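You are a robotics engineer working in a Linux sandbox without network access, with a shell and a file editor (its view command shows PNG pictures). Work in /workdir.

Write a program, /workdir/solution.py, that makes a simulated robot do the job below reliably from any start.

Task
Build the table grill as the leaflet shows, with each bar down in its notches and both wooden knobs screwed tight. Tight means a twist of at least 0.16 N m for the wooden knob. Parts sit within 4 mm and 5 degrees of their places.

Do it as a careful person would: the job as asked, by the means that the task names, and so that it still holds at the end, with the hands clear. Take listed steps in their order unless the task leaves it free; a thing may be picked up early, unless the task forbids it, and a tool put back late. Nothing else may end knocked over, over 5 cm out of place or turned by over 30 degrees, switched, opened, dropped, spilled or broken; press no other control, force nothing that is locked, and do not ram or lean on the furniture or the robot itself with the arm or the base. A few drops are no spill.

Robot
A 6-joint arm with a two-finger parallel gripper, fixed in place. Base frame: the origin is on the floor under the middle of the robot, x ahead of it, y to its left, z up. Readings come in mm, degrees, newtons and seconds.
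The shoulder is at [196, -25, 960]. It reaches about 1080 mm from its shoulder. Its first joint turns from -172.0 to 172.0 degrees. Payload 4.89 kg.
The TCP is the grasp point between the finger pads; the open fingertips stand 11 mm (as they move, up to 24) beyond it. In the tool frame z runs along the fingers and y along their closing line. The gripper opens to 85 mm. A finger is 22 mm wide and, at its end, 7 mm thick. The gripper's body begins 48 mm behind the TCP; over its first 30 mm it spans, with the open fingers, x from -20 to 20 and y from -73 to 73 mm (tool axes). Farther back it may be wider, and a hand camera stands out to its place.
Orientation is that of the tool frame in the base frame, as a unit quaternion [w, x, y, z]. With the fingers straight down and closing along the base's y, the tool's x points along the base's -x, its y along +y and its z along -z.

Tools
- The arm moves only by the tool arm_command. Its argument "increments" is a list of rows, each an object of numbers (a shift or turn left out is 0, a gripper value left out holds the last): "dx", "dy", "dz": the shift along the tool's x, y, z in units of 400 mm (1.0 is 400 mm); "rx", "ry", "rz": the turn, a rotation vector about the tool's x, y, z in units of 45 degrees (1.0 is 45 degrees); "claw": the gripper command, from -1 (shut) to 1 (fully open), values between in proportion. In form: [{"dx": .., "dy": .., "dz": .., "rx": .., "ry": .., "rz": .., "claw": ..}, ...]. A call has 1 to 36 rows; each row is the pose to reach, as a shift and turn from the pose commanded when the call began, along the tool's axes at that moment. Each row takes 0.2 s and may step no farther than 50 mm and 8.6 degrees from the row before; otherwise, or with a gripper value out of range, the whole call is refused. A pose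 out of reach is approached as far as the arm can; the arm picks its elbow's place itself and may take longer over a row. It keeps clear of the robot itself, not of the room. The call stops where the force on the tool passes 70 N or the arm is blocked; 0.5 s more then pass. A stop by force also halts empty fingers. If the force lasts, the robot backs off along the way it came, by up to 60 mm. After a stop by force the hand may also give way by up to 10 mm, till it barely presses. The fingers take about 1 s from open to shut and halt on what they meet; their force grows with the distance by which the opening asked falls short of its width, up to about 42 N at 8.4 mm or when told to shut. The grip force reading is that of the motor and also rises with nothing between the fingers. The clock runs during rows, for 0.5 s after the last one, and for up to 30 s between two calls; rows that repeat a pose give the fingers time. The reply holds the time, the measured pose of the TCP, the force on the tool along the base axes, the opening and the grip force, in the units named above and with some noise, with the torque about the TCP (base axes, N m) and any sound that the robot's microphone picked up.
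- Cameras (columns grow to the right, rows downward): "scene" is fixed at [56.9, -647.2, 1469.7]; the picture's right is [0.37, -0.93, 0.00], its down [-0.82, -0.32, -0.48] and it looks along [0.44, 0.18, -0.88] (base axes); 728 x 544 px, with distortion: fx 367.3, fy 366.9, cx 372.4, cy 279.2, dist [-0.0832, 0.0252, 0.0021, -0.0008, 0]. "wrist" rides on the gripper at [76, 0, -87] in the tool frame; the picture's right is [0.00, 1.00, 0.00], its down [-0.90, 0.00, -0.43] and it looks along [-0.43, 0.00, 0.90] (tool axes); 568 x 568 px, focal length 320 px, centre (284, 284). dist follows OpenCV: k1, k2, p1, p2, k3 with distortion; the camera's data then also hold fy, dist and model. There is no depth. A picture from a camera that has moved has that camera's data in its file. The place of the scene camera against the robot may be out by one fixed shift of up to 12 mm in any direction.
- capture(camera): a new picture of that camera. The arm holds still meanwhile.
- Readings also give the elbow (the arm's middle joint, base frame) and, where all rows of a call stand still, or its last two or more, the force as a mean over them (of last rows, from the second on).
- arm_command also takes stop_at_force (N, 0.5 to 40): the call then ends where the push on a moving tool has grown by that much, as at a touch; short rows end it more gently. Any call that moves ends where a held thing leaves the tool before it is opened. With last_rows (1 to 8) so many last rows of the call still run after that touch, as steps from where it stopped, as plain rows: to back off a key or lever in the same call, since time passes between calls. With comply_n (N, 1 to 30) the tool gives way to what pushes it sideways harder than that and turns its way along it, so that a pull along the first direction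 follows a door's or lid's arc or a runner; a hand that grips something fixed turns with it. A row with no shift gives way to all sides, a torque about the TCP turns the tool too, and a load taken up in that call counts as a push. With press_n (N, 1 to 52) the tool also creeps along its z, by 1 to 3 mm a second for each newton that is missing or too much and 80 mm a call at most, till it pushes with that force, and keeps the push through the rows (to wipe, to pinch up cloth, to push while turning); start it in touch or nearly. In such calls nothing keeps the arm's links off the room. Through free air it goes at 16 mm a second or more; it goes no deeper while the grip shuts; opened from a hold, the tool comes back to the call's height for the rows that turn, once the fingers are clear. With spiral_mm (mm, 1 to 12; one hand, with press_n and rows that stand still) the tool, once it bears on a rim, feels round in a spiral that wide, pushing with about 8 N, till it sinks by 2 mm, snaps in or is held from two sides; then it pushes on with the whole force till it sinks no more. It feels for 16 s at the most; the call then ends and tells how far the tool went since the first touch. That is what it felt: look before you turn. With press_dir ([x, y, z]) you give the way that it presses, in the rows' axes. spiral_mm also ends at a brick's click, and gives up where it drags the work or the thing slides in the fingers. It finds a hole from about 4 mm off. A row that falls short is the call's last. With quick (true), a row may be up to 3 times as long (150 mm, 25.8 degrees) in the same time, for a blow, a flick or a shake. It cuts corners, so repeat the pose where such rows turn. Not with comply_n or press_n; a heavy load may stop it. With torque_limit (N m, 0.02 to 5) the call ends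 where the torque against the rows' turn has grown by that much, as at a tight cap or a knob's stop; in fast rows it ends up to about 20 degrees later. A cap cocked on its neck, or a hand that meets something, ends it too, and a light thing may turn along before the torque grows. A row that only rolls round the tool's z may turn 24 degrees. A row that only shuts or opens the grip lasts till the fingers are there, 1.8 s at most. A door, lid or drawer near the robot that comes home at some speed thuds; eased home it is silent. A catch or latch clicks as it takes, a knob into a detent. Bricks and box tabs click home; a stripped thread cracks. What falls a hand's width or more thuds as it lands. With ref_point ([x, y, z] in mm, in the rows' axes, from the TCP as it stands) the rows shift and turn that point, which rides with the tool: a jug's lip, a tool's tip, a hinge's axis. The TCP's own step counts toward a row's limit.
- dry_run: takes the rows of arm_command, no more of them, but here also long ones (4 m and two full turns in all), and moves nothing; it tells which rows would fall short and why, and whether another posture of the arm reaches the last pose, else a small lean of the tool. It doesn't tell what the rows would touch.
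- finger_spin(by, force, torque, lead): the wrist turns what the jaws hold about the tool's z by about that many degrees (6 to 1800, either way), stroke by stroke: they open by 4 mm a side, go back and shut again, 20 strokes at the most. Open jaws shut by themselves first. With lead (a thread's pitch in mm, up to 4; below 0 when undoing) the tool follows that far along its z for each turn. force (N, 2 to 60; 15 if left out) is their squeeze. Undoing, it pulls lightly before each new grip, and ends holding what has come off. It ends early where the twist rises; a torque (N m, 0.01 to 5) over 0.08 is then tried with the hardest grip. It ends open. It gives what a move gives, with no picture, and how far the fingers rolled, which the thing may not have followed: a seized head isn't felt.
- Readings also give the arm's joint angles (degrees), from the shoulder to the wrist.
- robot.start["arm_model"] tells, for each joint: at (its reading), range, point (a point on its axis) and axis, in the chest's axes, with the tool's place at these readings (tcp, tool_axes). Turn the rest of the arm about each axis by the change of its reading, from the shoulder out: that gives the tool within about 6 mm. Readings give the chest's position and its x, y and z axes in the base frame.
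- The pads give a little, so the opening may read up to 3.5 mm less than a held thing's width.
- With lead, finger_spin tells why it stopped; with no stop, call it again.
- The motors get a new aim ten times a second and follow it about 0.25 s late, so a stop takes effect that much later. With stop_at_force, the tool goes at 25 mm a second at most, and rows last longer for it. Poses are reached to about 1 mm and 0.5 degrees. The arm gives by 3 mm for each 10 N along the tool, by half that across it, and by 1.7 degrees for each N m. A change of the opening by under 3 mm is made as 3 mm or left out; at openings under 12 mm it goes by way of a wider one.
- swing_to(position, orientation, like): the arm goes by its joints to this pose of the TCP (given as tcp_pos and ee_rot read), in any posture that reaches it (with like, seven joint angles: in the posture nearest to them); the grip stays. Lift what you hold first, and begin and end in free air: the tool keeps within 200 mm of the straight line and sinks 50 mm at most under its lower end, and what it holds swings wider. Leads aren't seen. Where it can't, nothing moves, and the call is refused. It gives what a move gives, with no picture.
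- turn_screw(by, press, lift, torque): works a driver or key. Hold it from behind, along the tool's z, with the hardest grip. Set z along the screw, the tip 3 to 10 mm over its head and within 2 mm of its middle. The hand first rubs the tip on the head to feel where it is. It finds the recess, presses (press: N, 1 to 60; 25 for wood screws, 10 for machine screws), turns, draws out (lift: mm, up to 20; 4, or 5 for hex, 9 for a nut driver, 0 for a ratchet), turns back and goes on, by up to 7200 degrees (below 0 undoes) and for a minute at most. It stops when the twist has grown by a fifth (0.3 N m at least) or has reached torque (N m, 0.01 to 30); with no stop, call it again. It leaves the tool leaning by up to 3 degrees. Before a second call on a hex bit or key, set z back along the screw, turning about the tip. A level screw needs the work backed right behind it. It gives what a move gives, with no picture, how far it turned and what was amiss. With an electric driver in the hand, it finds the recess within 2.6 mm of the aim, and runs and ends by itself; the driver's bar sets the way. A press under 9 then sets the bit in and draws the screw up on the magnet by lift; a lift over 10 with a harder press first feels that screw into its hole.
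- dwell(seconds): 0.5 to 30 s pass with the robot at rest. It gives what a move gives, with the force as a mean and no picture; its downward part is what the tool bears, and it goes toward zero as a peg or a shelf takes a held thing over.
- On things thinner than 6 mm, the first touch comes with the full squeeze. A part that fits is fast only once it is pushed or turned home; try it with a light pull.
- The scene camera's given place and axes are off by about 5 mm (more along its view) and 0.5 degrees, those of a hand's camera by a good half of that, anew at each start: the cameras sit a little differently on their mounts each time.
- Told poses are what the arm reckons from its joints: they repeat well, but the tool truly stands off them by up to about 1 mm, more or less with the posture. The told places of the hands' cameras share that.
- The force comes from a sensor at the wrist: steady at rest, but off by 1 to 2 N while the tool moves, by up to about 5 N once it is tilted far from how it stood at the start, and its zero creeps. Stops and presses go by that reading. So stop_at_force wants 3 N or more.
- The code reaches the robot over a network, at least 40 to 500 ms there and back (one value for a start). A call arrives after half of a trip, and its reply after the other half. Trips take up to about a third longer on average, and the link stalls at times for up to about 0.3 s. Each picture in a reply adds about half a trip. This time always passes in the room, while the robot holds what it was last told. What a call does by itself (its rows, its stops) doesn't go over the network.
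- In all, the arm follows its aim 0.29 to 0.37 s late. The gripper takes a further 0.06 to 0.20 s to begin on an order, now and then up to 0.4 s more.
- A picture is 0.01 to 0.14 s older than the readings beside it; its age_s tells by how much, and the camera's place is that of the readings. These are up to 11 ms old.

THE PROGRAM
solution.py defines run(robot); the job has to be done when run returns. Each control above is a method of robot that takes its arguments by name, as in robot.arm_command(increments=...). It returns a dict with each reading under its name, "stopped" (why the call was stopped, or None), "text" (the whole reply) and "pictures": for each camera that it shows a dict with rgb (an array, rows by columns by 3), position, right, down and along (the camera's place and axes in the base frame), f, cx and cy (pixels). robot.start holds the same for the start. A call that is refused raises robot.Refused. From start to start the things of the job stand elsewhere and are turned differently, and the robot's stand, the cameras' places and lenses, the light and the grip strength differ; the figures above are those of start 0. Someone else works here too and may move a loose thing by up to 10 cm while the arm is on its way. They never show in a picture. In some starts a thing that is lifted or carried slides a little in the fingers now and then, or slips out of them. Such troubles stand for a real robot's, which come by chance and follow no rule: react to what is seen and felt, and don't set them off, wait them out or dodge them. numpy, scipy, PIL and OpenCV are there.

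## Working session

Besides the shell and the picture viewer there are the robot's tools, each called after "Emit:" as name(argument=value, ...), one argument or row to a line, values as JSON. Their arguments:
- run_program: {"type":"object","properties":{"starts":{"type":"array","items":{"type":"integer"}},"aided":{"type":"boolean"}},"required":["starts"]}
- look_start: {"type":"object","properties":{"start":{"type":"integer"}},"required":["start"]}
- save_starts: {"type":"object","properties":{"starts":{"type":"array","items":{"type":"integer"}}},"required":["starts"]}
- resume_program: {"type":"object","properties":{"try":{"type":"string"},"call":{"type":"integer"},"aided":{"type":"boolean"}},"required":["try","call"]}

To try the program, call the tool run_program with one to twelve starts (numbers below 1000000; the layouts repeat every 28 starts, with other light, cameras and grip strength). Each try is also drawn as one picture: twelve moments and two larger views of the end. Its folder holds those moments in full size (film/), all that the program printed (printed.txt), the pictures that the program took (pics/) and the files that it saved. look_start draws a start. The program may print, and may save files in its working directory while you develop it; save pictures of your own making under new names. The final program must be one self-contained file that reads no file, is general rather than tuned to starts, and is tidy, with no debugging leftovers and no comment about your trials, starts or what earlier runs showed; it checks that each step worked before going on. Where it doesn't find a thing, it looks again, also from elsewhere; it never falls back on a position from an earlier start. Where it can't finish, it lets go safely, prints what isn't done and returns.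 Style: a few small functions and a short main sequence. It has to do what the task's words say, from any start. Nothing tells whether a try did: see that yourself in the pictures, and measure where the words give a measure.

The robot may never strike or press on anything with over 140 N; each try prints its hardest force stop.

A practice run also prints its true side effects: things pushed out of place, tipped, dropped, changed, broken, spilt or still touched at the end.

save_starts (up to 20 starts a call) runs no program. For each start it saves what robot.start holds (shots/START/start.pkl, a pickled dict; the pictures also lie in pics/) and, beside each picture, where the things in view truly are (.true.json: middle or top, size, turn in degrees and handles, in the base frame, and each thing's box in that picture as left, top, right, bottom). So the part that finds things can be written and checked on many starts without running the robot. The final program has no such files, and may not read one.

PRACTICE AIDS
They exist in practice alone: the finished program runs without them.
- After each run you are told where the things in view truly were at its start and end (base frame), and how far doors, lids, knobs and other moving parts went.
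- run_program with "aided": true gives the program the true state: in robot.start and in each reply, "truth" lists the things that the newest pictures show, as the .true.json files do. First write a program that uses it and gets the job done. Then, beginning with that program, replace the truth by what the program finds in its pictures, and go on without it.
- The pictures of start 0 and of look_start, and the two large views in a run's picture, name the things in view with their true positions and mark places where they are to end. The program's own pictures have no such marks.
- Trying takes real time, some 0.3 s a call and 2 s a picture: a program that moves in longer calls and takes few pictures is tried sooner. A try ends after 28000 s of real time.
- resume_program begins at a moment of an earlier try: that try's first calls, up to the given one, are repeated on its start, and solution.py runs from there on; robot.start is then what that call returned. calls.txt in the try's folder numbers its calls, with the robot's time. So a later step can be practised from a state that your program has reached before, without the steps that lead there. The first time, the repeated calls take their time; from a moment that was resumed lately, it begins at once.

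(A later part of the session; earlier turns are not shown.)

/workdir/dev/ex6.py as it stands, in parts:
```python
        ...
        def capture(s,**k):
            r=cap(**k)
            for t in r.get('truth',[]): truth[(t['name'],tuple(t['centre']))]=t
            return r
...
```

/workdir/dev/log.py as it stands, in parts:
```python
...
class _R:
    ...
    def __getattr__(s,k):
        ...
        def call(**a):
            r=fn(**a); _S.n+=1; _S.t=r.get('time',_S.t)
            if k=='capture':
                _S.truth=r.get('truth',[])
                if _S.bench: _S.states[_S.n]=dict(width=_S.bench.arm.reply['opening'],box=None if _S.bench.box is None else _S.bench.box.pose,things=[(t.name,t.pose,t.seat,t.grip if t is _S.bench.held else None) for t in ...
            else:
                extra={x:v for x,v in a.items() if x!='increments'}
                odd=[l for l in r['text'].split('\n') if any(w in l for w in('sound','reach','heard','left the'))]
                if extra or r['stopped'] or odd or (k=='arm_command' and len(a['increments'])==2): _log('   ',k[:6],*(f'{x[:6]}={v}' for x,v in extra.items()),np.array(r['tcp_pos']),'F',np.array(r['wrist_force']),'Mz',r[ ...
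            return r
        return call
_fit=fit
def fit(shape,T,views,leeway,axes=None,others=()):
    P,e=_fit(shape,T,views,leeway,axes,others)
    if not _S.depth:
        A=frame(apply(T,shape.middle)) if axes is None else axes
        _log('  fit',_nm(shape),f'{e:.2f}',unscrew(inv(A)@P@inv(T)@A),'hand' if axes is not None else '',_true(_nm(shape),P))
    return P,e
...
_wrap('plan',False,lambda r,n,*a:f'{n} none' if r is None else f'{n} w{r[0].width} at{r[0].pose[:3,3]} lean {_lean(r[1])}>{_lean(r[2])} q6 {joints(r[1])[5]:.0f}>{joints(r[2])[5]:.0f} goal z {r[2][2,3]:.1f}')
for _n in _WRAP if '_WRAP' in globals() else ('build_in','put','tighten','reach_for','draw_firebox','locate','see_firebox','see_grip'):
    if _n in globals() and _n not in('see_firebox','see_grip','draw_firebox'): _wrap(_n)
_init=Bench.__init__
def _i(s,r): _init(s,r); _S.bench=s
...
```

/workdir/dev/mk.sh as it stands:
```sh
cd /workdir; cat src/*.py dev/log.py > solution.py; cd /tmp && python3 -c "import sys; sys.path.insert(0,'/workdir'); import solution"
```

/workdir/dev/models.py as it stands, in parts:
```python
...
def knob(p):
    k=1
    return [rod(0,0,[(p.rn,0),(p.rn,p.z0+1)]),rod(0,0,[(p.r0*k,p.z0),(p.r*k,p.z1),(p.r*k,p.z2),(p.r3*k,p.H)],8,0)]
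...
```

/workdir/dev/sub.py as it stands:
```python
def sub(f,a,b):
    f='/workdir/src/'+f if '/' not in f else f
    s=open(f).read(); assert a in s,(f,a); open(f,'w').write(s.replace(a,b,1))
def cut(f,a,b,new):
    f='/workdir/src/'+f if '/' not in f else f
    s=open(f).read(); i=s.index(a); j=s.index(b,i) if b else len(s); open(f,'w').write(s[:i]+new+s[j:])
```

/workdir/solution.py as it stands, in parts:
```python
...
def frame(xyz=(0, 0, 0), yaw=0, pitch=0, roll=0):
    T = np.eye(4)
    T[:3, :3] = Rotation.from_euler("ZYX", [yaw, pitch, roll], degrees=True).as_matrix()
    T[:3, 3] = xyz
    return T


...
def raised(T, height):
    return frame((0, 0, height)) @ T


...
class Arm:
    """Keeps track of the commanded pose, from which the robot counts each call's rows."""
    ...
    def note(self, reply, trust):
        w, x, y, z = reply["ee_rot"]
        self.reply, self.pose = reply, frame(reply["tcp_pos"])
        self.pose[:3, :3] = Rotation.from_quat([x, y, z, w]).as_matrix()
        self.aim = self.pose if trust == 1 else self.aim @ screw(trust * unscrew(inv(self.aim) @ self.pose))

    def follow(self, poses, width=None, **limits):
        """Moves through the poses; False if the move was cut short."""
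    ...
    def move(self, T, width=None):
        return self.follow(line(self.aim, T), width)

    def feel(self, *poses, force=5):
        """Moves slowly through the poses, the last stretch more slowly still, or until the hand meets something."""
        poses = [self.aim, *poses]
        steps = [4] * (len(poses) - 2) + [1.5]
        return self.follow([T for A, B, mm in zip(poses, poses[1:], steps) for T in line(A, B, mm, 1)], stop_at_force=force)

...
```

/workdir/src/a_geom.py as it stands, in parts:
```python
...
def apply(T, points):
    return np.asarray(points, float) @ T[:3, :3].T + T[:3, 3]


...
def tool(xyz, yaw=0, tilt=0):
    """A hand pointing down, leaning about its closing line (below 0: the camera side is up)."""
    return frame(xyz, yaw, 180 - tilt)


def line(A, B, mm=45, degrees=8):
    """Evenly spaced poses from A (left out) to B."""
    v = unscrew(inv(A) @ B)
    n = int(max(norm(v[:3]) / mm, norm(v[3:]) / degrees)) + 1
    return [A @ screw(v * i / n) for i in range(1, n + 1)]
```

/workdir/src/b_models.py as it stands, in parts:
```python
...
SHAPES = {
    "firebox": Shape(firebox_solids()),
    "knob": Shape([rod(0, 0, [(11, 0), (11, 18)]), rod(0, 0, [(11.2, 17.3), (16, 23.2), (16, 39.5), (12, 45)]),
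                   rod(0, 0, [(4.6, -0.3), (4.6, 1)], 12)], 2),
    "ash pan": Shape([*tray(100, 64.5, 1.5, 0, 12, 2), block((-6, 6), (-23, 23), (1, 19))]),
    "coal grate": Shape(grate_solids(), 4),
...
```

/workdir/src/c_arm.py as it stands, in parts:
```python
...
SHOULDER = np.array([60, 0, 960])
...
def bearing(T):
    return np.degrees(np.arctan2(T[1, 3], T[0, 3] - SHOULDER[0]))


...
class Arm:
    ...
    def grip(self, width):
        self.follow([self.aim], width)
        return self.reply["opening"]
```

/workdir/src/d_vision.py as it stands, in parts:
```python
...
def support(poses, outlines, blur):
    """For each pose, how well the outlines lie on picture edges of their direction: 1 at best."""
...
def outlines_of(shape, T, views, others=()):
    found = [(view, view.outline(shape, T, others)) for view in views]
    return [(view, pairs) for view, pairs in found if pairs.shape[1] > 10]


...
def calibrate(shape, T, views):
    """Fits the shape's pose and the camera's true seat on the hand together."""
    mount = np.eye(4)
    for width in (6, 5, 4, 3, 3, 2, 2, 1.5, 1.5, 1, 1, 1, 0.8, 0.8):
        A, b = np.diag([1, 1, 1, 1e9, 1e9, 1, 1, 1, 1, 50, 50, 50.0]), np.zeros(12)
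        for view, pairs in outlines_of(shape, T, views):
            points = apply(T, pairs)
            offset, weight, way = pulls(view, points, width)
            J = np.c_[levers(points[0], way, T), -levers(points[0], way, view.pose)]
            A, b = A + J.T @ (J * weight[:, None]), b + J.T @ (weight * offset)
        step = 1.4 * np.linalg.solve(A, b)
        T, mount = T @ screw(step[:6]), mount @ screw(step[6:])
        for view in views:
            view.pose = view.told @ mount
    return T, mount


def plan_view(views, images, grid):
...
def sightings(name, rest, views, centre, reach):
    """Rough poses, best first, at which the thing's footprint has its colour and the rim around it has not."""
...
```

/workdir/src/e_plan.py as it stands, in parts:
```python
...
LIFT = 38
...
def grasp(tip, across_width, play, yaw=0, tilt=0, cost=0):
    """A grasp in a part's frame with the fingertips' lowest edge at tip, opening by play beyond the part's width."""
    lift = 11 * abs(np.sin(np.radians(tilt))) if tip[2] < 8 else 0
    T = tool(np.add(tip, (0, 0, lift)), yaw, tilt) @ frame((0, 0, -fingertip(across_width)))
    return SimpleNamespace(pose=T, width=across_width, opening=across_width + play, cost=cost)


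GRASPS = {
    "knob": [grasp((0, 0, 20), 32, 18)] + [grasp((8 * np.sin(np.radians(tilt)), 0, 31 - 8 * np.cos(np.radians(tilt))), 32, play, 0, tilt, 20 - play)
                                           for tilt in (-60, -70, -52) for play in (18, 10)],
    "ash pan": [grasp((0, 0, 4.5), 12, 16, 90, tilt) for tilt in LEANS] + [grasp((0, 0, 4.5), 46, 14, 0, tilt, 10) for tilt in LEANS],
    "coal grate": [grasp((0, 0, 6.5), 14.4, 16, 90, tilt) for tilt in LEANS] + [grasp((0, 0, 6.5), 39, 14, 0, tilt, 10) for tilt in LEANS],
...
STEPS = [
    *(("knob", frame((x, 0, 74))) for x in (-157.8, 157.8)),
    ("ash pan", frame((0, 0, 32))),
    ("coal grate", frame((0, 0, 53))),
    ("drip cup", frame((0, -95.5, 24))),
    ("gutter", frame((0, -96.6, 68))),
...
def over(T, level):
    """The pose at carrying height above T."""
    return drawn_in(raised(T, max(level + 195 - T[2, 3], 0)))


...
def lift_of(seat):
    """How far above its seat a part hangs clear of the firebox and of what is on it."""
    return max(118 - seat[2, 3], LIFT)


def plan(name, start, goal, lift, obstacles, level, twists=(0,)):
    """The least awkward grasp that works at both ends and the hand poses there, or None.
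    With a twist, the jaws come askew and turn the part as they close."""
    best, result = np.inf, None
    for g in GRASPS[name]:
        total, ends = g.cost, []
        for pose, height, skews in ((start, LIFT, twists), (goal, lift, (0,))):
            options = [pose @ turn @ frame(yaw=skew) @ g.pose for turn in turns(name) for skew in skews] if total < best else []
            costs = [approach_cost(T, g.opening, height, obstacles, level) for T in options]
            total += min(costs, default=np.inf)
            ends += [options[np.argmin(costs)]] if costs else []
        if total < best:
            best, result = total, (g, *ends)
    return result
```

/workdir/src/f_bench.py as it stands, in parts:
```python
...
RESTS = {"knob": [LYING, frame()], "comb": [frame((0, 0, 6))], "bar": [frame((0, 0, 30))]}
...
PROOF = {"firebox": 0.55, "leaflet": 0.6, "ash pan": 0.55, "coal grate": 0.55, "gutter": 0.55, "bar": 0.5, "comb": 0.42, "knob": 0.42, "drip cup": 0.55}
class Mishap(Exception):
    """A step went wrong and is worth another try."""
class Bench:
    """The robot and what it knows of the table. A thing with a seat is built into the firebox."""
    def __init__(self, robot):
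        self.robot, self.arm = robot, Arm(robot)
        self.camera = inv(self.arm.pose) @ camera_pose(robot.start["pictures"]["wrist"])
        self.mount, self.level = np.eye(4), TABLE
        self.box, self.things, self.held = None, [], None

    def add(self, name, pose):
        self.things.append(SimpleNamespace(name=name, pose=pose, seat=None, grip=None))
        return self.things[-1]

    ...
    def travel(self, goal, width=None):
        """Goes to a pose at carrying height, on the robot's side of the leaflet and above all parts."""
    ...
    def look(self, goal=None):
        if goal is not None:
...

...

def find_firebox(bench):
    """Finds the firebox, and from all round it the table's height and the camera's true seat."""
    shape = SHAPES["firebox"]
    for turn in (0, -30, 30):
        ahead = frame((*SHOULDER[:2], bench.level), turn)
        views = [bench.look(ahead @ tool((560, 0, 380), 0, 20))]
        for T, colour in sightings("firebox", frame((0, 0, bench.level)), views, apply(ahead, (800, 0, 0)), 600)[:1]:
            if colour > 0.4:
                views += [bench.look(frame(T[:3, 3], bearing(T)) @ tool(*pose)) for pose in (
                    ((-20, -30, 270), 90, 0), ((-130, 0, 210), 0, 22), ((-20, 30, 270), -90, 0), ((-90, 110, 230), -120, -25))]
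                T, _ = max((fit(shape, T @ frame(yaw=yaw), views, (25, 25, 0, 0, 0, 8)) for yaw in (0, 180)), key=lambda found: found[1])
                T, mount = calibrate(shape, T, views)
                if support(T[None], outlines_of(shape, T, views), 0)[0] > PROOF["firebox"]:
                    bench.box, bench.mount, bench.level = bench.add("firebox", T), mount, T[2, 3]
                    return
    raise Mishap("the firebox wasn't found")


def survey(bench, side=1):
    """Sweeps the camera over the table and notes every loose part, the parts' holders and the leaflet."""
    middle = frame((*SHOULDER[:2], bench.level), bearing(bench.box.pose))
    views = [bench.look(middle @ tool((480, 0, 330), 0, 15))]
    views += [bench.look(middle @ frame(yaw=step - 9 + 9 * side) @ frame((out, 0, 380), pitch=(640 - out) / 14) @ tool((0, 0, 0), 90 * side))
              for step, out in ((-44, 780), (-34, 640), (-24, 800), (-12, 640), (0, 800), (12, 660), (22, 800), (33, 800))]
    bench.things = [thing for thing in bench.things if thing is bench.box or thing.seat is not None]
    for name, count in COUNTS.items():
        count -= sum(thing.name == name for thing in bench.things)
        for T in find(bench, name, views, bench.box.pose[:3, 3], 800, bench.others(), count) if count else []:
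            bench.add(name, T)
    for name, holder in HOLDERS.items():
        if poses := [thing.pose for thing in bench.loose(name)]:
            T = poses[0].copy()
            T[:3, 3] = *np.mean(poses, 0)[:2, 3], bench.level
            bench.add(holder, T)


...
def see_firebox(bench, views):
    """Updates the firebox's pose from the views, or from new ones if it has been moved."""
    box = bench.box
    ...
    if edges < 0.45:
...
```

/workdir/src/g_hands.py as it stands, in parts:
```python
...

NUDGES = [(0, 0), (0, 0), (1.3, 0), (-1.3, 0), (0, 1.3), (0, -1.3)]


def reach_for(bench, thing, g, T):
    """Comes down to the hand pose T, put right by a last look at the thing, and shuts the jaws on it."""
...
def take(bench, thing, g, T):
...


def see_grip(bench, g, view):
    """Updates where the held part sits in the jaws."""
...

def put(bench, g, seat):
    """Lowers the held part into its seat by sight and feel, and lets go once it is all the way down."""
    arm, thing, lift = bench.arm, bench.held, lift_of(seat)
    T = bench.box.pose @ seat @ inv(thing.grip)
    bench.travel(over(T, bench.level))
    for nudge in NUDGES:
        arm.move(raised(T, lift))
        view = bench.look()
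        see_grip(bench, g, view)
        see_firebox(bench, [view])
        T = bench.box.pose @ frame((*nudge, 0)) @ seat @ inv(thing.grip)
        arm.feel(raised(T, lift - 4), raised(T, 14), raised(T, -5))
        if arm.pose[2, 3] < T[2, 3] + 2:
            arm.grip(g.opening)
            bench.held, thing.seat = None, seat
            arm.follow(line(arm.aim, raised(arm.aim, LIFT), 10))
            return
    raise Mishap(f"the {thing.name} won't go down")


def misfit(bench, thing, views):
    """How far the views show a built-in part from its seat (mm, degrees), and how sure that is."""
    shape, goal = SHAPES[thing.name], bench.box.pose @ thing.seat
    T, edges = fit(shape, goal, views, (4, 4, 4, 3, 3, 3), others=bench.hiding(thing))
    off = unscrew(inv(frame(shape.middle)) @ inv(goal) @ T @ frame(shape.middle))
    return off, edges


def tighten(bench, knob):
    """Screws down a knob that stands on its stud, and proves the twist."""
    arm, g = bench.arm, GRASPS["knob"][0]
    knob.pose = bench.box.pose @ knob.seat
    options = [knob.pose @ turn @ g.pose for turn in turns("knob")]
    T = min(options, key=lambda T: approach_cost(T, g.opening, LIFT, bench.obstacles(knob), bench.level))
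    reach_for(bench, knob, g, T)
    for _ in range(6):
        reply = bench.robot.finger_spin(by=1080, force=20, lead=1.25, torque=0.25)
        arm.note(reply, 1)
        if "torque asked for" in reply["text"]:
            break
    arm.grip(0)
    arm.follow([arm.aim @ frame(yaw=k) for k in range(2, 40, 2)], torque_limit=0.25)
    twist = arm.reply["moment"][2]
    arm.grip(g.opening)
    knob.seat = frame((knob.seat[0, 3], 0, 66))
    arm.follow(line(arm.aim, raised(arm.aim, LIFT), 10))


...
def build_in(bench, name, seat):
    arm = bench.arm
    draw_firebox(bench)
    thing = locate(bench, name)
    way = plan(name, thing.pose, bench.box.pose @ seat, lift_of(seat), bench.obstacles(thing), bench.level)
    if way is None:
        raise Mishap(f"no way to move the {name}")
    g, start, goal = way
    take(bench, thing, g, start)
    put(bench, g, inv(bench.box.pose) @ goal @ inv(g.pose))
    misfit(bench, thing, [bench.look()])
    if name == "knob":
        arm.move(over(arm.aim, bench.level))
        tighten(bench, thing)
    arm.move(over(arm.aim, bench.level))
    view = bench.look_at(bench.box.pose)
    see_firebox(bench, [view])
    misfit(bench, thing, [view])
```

View /workdir/dev/t.png

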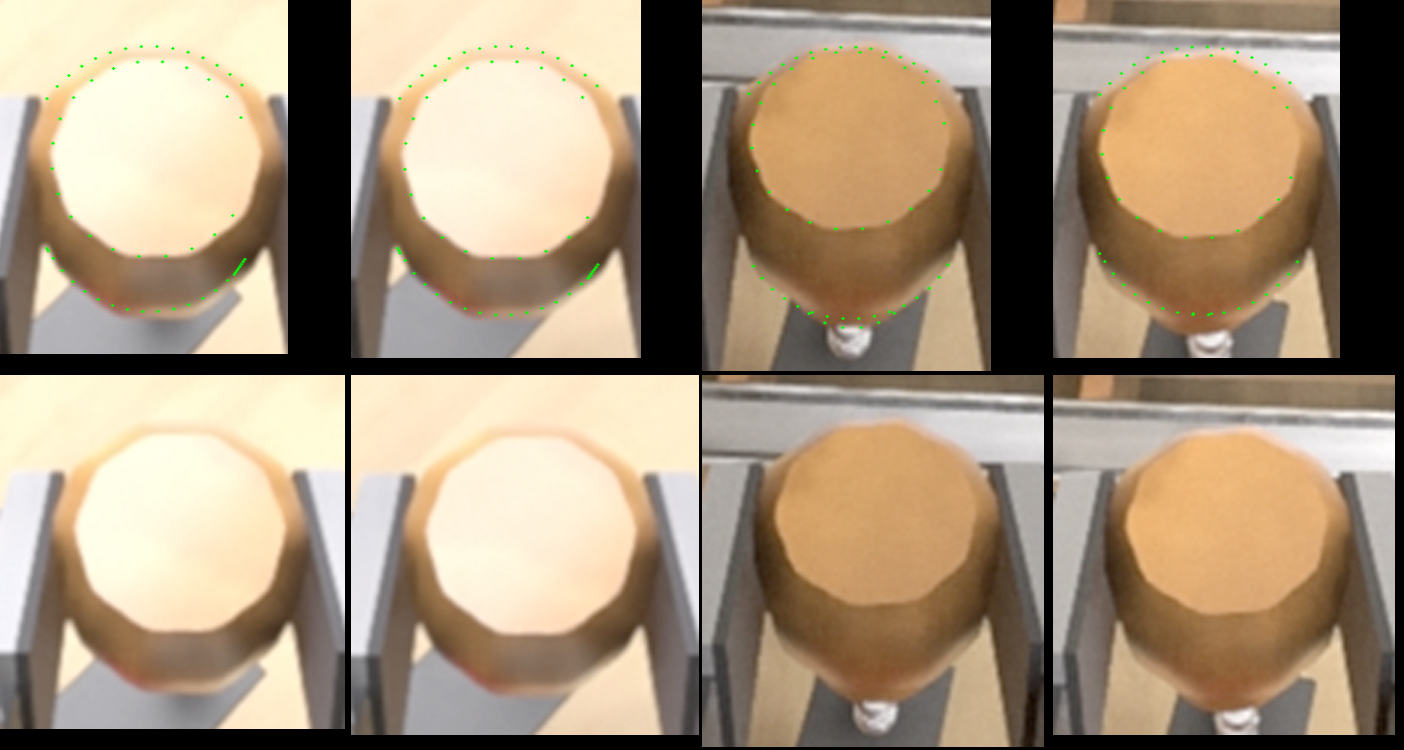

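View /workdir/dev/t2.png

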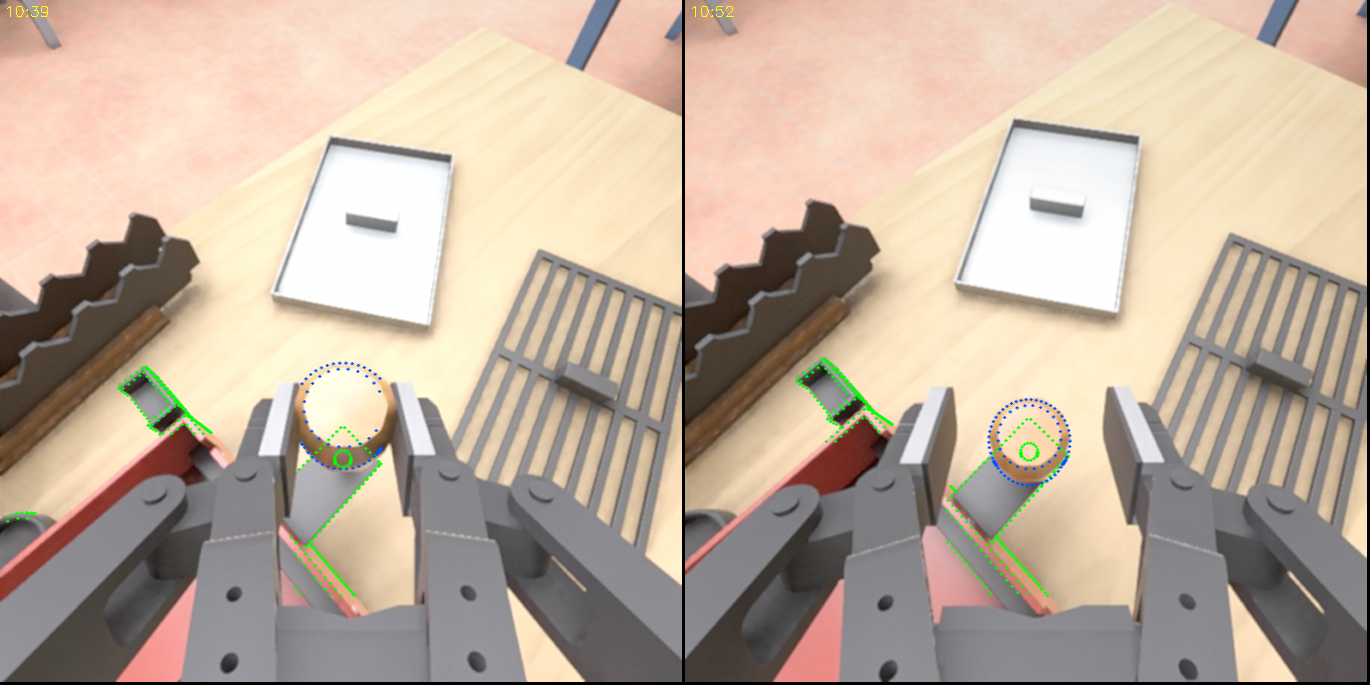

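```bash
cd /workdir; cat > dev/ex7.py <<'E'

def run(robot):
    np.set_printoptions(precision=1,suppress=True,linewidth=200)
    a=Arm(robot); a.width=0; f=open('log.txt','w',buffering=1)
    T0=a.aim.copy(); T0[:3,3]=(762.2,249.9,874)
    for off,n in (((0,0),0),((2,0),8),((0,2),8),((-2,0),6),((0,-2),6),((2.2,2.2),8),((-2.2,-2.2),8),((0,0),0)):
        T=frame((*off,0))@T0
        a.move(raised(T,10)); a.feel(raised(T,-16),force=3)
        print(off,'touch',a.pose[:3,3],a.reply['time'],file=f)
        if n and a.pose[2,3]>866:
            a.follow([a.aim]*2,press_n=n,spiral_mm=4,press_dir=(-a.aim[2,:3]).tolist()); a.note(a.reply,1)
            print('   spiral',a.pose[:3,3],a.reply['time'],a.reply['stopped'],[l for l in a.reply['text'].split('\n') if ':' not in l[:18]],file=f)
        a.move(raised(a.aim,20)); r=robot.capture(camera='wrist')
        print('   ',a.pose[:3,3],[(t['centre'],t['tilt'],t['yaw']) for t in r['truth'] if t['name'] in('wooden knob','grill firebox')],file=f)
E
cat src/[a-c]_*.py dev/ex7.py > solution.py
```

```text
(no output)
```

Emit:
resume_program(
  try="runs/017_start10",
  call=38,
  aided=true,
)

```text
start 10: the program ran to its end; ended at 187 s after 38 calls; force stops 0; side effects: grill knob1 is still touched; picture: runs/018_start10/film.png
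truly, at the start (base frame, mm): grill firebox middle [731.0, 100.0, 793.0], turned -90.0 degrees; ash pan middle [618.0, 436.0, 759.0], turned 122.0 degrees; coal grate middle [834.0, 425.0, 760.0], turned -76.0 degrees; notched comb middle [530.0, 166.0, 781.0], turned -83.0 degrees; notched comb middle [568.0, 170.0, 781.0], turned -83.0 degrees; grill bar middle [758.0, -126.0, 791.0], turned -92.0 degrees; grill bar middle [757.0, -164.0, 791.0], turned -92.0 degrees; grill bar middle [756.0, -202.0, 791.0], turned -92.0 degrees; grill bar middle [755.0, -240.0, 791.0], turned -92.0 degrees; grill bar middle [753.0, -278.0, 791.0], turned -92.0 degrees; grill bar middle [752.0, -316.0, 791.0], turned -92.0 degrees; drip cup middle [560.0, -19.0, 765.0], turned -170.0 degrees; fat gutter middle [553.0, -234.0, 759.0], turned 87.0 degrees; wooden knob middle [907.0, -313.0, 766.0], turned 136.0 degrees; wooden knob middle [619.0, -129.0, 766.0], turned 63.0 degrees; comb stand middle [549.0, 168.0, 758.0], turned -83.0 degrees
truly, at the end (base frame, mm): grill firebox middle [731.0, 104.0, 793.0], turned -90.0 degrees; ash pan middle [618.0, 436.0, 759.0], turned 122.0 degrees; coal grate middle [834.0, 425.0, 760.0], turned -76.0 degrees; notched comb middle [530.0, 166.0, 781.0], turned -83.0 degrees; notched comb middle [568.0, 170.0, 781.0], turned -83.0 degrees; drip cup middle [560.0, -19.0, 765.0], turned -170.0 degrees; fat gutter middle [553.0, -234.0, 759.0], turned 87.0 degrees; wooden knob middle [755.0, 258.0, 875.0], turned -52.0 degrees; comb stand middle [549.0, 168.0, 758.0], turned -83.0 degrees; leaflet middle [1041.0, -5.0, 883.0], turned -88.0 degrees
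```

```bash
cd /workdir; cut -c1-420 $(ls -d runs/* | tail -1)/log.txt
```

```text
(0, 0) touch [762.5 249.7 861.9] 99.7
    [762.4 249.8 882. ] [([730.0, 102.0, 793.0], 0, -90.0), ([907.0, -313.0, 766.0], 90, 136.0), ([754.0, 258.0, 866.0], 2, -45.0)]
(2, 0) touch [763.5 250.1 868.9] 105.4
   spiral [763.9 251.1 861.9] 108.1 stopped in row 3: it sank and bears again, or is held from two sides; the commanded pose is now the measured one ["joints allow a turn about the tool's z of: [140.0, -200.0]", 'the tool went since the first touch: [0.4, 0.6, -5.9]']
    [764.1 250.8 881.7] [([731.0, 104.0, 793.0], 0, -90.0), ([907.0, -313.0, 766.0], 90, 136.0), ([756.0, 260.0, 866.0], 2, -46.0)]
(0, 2) touch [763.1 252.1 869.2] 113.8
   spiral [763.2 252.2 861.8] 117.1 stopped in row 3: it sank and bears again, or is held from two sides; the commanded pose is now the measured one ["joints allow a turn about the tool's z of: [140.0, -200.0]", 'the tool went since the first touch: [0.0, 0.1, -7.2]']
    [762.9 252.1 881.9] [([730.0, 105.0, 793.0], 0, -90.0), ([907.0, -313.0, 766.0], 90, 136.0), ([755.0, 261.0, 866.0], 2, -47.0)]
(-2, 0) touch [760.6 250.3 870.4] 122.7
   spiral [761.7 253.4 861.8] 128.8 stopped in row 3: it sank and bears again, or is held from two sides; the commanded pose is now the measured one ["joints allow a turn about the tool's z of: [140.0, -200.0]", 'the tool went since the first touch: [1.1, 3.3, -8.6]']
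    [761.9 252.3 877.4] [([730.0, 106.0, 799.0], 3, -90.0), ([907.0, -313.0, 766.0], 90, 136.0), ([754.0, 261.0, 861.0], 3, -49.0)]
(0, -2) touch [762.1 250.4 879.3] 132.9
   spiral [767. 249. 862.] 151.3 None ["joints allow a turn about the tool's z of: [140.0, -200.0]", 'the tool went since the first touch: [5.3, -0.8, -0.8]']
    [766.8 250.2 879.4] [([732.0, 102.0, 793.0], 0, -91.0), ([907.0, -313.0, 766.0], 90, 136.0), ([758.0, 258.0, 864.0], 2, -46.0)]
(2.2, 2.2) touch [764.2 252.8 871. ] 156.5
   spiral [765.1 251.7 862.2] 161.7 stopped in row 3: it sank and bears again, or is held from two sides; the commanded pose is now the measured one ["joints allow a turn about the tool's z of: [140.0, -200.0]", 'the tool went since the first touch: [1.0, -1.3, -8.7]']
    [765.1 251.4 882. ] [([732.0, 103.0, 793.0], 0, -90.0), ([907.0, -313.0, 766.0], 90, 136.0), ([757.0, 260.0, 866.0], 2, -51.0)]
(-2.2, -2.2) touch [760.4 248.  870.6] 167.3
   spiral [764.4 252.7 862.1] 180.4 stopped in row 3: it sank and bears again, or is held from two sides; the commanded pose is now the measured one ["joints allow a turn about the tool's z of: [140.0, -200.0]", 'the tool went since the first touch: [4.0, 4.6, -8.5]']
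    [764.5 252.6 881.9] [([731.0, 104.0, 793.0], 0, -90.0), ([907.0, -313.0, 766.0], 90, 136.0), ([757.0, 261.0, 866.0], 2, -53.0)]
(0, 0) touch [762.  249.9 871.1] 186.0
    [762.4 249.9 891. ] [([731.0, 104.0, 793.0], 0, -90.0), ([907.0, -313.0, 766.0], 90, 136.0), ([755.0, 258.0, 875.0], 1, -52.0)]
```

```bash
cd /workdir; python3 - <<'E'
import sys; sys.path.insert(0,'dev')
from sub import *
f='f_bench.py'
cut(f,'def find_firebox','def survey','''def find_firebox(bench):
    """Finds the firebox, and from all round it the table's height and the camera's true seat."""
    shape, rest = SHAPES["firebox"], frame((0, 0, bench.level))
    for turn in (0, -30, 30):
        ahead = frame((*SHOULDER[:2], bench.level), turn)
        views = [bench.look(ahead @ tool((560, 0, 380), 0, 20))]
        T, colour = next(iter(sightings("firebox", rest, views, apply(ahead, (800, 0, 0)), 600)), (None, 0))
        if colour > 0.4:
            views += [bench.look(frame(T[:3, 3], bearing(T)) @ tool(*pose)) for pose in (
                ((-20, -30, 270), 90, 0), ((-130, 0, 210), 0, 22), ((-20, 30, 270), -90, 0), ((-90, 110, 230), -120, -25))]
            T = sightings("firebox", rest, views, T[:3, 3], 300)[0][0]
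            rough = [fit(shape, T @ frame(yaw=yaw), views, (25, 25, 0, 0, 0, 8))[0] for yaw in (0, 180)]
            edges, T, mount = max((calibrate(shape, T, views) for T in rough), key=lambda result: result[0])
            if edges > PROOF["firebox"]:
                bench.box, bench.mount, bench.level = bench.add("firebox", T), mount, T[2, 3]
                return
    raise Mishap("the firebox wasn't found")


''')
d='d_vision.py'
sub(d,'''    """Fits the shape's pose and the camera's true seat on the hand together."""''','''    """Fits the shape's pose and the camera's true seat on the hand together: the support, the pose and the seat."""''')
sub(d,'''        for view, pairs in outlines_of(shape, T, views):
            points = apply(T, pairs)''','''        for view in views:
            view.pose = view.told @ mount
        outlines = outlines_of(shape, T, views)
        for view, pairs in outlines:
            points = apply(T, pairs)''')
sub(d,'''        for view in views:
            view.pose = view.told @ mount
    return T, mount''','''    return support(T[None], outlines, 0)[0], T, mount''')
sub(f,'''        self.box, self.things, self.held = None, [], None''','''        self.box, self.things, self.held, self.ground = None, [], None, np.zeros((0, 2))''')
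sub(f,'''            bench.add(name, T)
    for name, holder''','''            bench.ground = np.r_[bench.ground, apply(bench.add(name, T).pose, SHAPES[name].points)[:, :2]]
    for name, holder''')
e='e_plan.py'
cut(e,'    "knob": [grasp(','    "ash pan"','''    "knob": [grasp((8 * np.sin(np.radians(tilt)), 0, 31 - 8 * np.cos(np.radians(tilt))), 32, play, 0, tilt, 20 - play)
             for tilt in (0, -60, -52, -70, 60, 52, 70, 90, -90, 110, -110, 125) for play in (18, 10)],
''')
g='g_hands.py'
sub(g,'NUDGES = [(0, 0), (0, 0), (1.3, 0), (-1.3, 0), (0, 1.3), (0, -1.3)]\n\n\n','')
cut(g,'def put(','def misfit','''def let_go(bench, width):
    arm = bench.arm
    arm.grip(width)
    bench.held = None
    arm.follow(line(arm.aim, raised(arm.aim, LIFT), 10))


def put(bench, g, seat):
    """Lowers the held part into its seat by sight and feel, and lets go once it is all the way down."""
    arm, thing, lift = bench.arm, bench.held, lift_of(seat)
    T = bench.box.pose @ seat @ inv(thing.grip)
    bench.travel(over(T, bench.level))
    for _ in range(3):
        arm.move(raised(T, lift))
        view = bench.look()
        see_grip(bench, g, view)
        see_firebox(bench, [view])
        T = bench.box.pose @ seat @ inv(thing.grip)
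        arm.feel(raised(T, lift - 4), raised(T, 14), raised(T, -5), force=4)
        if arm.pose[2, 3] > T[2, 3] + 3:
            arm.follow([arm.aim] * 2, press_n=6, spiral_mm=4, press_dir=(-arm.aim[2, :3]).tolist())
            arm.note(arm.reply, 1)
        if arm.pose[2, 3] < T[2, 3] + 3:
            thing.seat = seat
            return let_go(bench, g.opening)
        arm.move(raised(arm.aim, 12))
    raise Mishap(f"the {thing.name} won't go down")


def set_down(bench, g, T):
    """Lowers the held part till it stands on something, with the hand at about T."""
    arm, thing = bench.arm, bench.held
    bench.travel(over(T, bench.level))
    arm.move(raised(T, LIFT))
    arm.feel(raised(T, 10), raised(T, -6))
    thing.pose = arm.pose @ thing.grip
    let_go(bench, g.opening)
    arm.move(over(arm.aim, bench.level))


def free_places(bench, thing):
    """Poses on the known part of the table, well in reach, where the thing would lie clear of all else."""
    rim, taken = ConvexHull(bench.ground).equations, bench.obstacles(thing)[::3, :2]
    rest = raised(RESTS.get(thing.name, [frame()])[0], bench.level)
    places = []
    for step, out, yaw in product(range(-45, 46, 3), range(560, 861, 30), range(0, 360, 45)):
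        T = frame((*SHOULDER[:2], 0), bearing(bench.box.pose) + step) @ frame((out, 0, 0), yaw) @ rest
        points = apply(T, SHAPES[thing.name].points[::15])[:, :2]
        if (points @ rim[:, :2].T + rim[:, 2]).max() < 0 and (room := cdist(points, taken).min()) > 15:
            places.append((norm(T[:2, 3] - thing.pose[:2, 3]) / 10 - min(room, 70), T))
    return [T for _, T in sorted(places, key=lambda place: place[0])]


def bring_nearer(bench, thing, seat):
    """Lays a part that can't go to its seat in one grasp where it can."""
    name, obstacles = thing.name, bench.obstacles(thing)
    for twists, place in product(((0,), (-10, 10), (-20, 20), (-30, 30)), free_places(bench, thing)[:24]):
        way = plan(name, thing.pose, place, LIFT, obstacles, bench.level, twists)
        if way and plan(name, place, bench.box.pose @ seat, lift_of(seat), obstacles, bench.level):
            take(bench, thing, way[0], way[1])
            return set_down(bench, way[0], way[2])
    raise Mishap(f"the {name} can't be grasped")


''')
sub(g,'''    arm.grip(g.opening)
    knob.seat = frame((knob.seat[0, 3], 0, 66))
    arm.follow(line(arm.aim, raised(arm.aim, LIFT), 10))''','''    knob.seat = frame((knob.seat[0, 3], 0, 66))
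    let_go(bench, g.opening)''')
sub(g,'''        raise Mishap(f"no way to move the {name}")
''','''        bring_nearer(bench, thing, seat)
        raise Mishap(f"the {name} had to be laid nearer")
''')
sub(g,'''    put(bench, g, inv(bench.box.pose) @ goal @ inv(g.pose))
''','''    try:
        put(bench, g, inv(bench.box.pose) @ goal @ inv(g.pose))
    except Mishap:
        if bench.held:
            arm.move(over(arm.aim, bench.level))
            set_down(bench, g, start)
        raise
''')
open('src/z_main.py','w').write('''

def run(robot):
    bench = Bench(robot)
    find_firebox(bench)
    survey(bench)
    for name, seat in STEPS:
        for _ in range(4):
            try:
                build_in(bench, name, seat)
                break
            except Mishap as mishap:
                if bench.arm.width == 0:
                    bench.arm.grip(bench.arm.reply["opening"] + 14)
                bench.arm.move(over(bench.arm.aim, bench.level))
        else:
            return print("Not done:", name)
''')
l='dev/log.py'
sub(l,"('build_in','put','tighten','reach_for','draw_firebox','locate','see_firebox','see_grip')","('build_in','put','tighten','reach_for','bring_nearer','set_down','locate')")
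sub(l,"_init=Bench","_bn=bring_nearer\ndef bring_nearer(*a):\n    global plan\n    p=plan; plan=_plan\n    try: return _bn(*a)\n    finally: plan=p\n_init=Bench")
sub(l,"_fit=fit\n","_fit=fit; _plan=plan\n")
sub(l,"(r['stopped'] or '')[:60]","(r['stopped'] or '')[11:40]")
sub(l,"r['text'].split('\\n')[0][:160] if k!='arm_command' else ''","*[x[-22:] for x in r['text'].split('\\n') if 'first touch' in x]")
sub(l,"{x:v for x,v in a.items() if x!='increments'}","{x:v for x,v in a.items() if x not in('increments','press_dir','force','lead')}")
sub(l,"(k=='arm_command' and len(a['increments'])==2)","(k=='arm_command' and len(a['increments'])==2 and abs(r['opening']-_S.w)>1)")
sub(l,"            return r\n        return call","            _S.w=r.get('opening',_S.w)\n            return r\n        return call")
sub(l,"pic=0,","pic=0,w=85,")
E
sh dev/mk.sh
```

```text
(no output)
```

Emit:
run_program(
  starts=[10,18],
  aided=true,
)

```text
start 10: the program ran to its end; ended at 869 s after 244 calls; force stops 0; side effects: none; picture: runs/019_start10/film.png
truly, at the start (base frame, mm): grill firebox middle [731.0, 100.0, 793.0], turned -90.0 degrees; ash pan middle [618.0, 436.0, 759.0], turned 122.0 degrees; coal grate middle [834.0, 425.0, 760.0], turned -76.0 degrees; notched comb middle [530.0, 166.0, 781.0], turned -83.0 degrees; notched comb middle [568.0, 170.0, 781.0], turned -83.0 degrees; grill bar middle [758.0, -126.0, 791.0], turned -92.0 degrees; grill bar middle [757.0, -164.0, 791.0], turned -92.0 degrees; grill bar middle [756.0, -202.0, 791.0], turned -92.0 degrees; grill bar middle [755.0, -240.0, 791.0], turned -92.0 degrees; grill bar middle [753.0, -278.0, 791.0], turned -92.0 degrees; grill bar middle [752.0, -316.0, 791.0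], turned -92.0 degrees; drip cup middle [560.0, -19.0, 765.0], turned -170.0 degrees; fat gutter middle [553.0, -234.0, 759.0], turned 87.0 degrees; wooden knob middle [907.0, -313.0, 766.0], turned 136.0 degrees; wooden knob middle [619.0, -129.0, 766.0], turned 63.0 degrees; comb stand middle [549.0, 168.0, 758.0], turned -83.0 degrees
truly, at the end (base frame, mm): grill firebox middle [731.0, 100.0, 793.0], turned -90.0 degrees; ash pan middle [757.0, 102.0, 791.0], turned 90.0 degrees; coal grate middle [756.0, 102.0, 813.0], turned -90.0 degrees; notched comb middle [530.0, 166.0, 781.0], turned -83.0 degrees; notched comb middle [568.0, 170.0, 781.0], turned -83.0 degrees; grill bar middle [758.0, -126.0, 791.0], turned -92.0 degrees; grill bar middle [757.0, -164.0, 791.0], turned -92.0 degrees; grill bar middle [756.0, -202.0, 791.0], turned -92.0 degrees; grill bar middle [755.0, -240.0, 791.0], turned -92.0 degrees; grill bar middle [753.0, -278.0, 791.0], turned -92.0 degrees; grill bar middle [752.0, -316.0, 791.0], turned -92.0 degrees; drip cup middle [547.0, -93.0, 765.0], turned -167.0 degrees; fat gutter middle [553.0, -234.0, 759.0], turned 87.0 degrees; wooden knob middle [756.0, -58.0, 839.0], turned 78.0 degrees; wooden knob middle [755.0, 258.0, 839.0], turned -173.0 degrees; comb stand middle [549.0, 168.0, 758.0], turned -83.0 degrees
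Not done: drip cup

start 18: the program ran to its end; ended at 481 s after 146 calls; force stops 0; side effects: none; picture: runs/019_start18/film.png
truly, at the start (base frame, mm): grill firebox middle [946.0, 160.0, 793.0], turned -101.0 degrees; ash pan middle [726.0, 498.0, 759.0], turned -85.0 degrees; coal grate middle [955.0, 520.0, 760.0], turned 123.0 degrees; notched comb middle [697.0, 145.0, 781.0], turned -106.0 degrees; notched comb middle [733.0, 135.0, 781.0], turned -106.0 degrees; grill bar middle [918.0, -74.0, 791.0], turned -90.0 degrees; grill bar middle [918.0, -112.0, 791.0], turned -90.0 degrees; grill bar middle [918.0, -150.0, 791.0], turned -90.0 degrees; grill bar middle [918.0, -188.0, 791.0], turned -90.0 degrees; grill bar middle [918.0, -226.0, 791.0], turned -90.0 degrees; grill bar middle [918.0, -264.0, 791.0], turned -90.0 degrees; drip cup middle [766.0, -53.0, 765.0], turned -84.0 degrees; fat gutter middle [677.0, -126.0, 759.0], turned -87.0 degrees; wooden knob middle [771.0, -125.0, 766.0], turned -54.0 degrees; wooden knob middle [765.0, -234.0, 766.0], turned 87.0 degrees; comb stand middle [715.0, 140.0, 758.0], turned -106.0 degrees
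truly, at the end (base frame, mm): grill firebox middle [946.0, 160.0, 793.0], turned -101.0 degrees; ash pan middle [726.0, 498.0, 759.0], turned -85.0 degrees; coal grate middle [955.0, 520.0, 760.0], turned 123.0 degrees; notched comb middle [697.0, 145.0, 781.0], turned -106.0 degrees; notched comb middle [733.0, 135.0, 781.0], turned -106.0 degrees; grill bar middle [918.0, -74.0, 791.0], turned -90.0 degrees; grill bar middle [918.0, -112.0, 791.0], turned -90.0 degrees; grill bar middle [918.0, -150.0, 791.0], turned -90.0 degrees; grill bar middle [918.0, -188.0, 791.0], turned -90.0 degrees; grill bar middle [918.0, -226.0, 791.0], turned -90.0 degrees; grill bar middle [918.0, -264.0, 791.0], turned -90.0 degrees; drip cup middle [766.0, -53.0, 765.0], turned -84.0 degrees; fat gutter middle [677.0, -126.0, 759.0], turned -87.0 degrees; wooden knob middle [1001.0, 310.0, 845.0], turned -83.0 degrees; wooden knob middle [773.0, -240.0, 766.0], turned -4.0 degrees; bar rack middle [918.0, -169.0, 775.0], turned -90.0 degrees
Not done: knob
```

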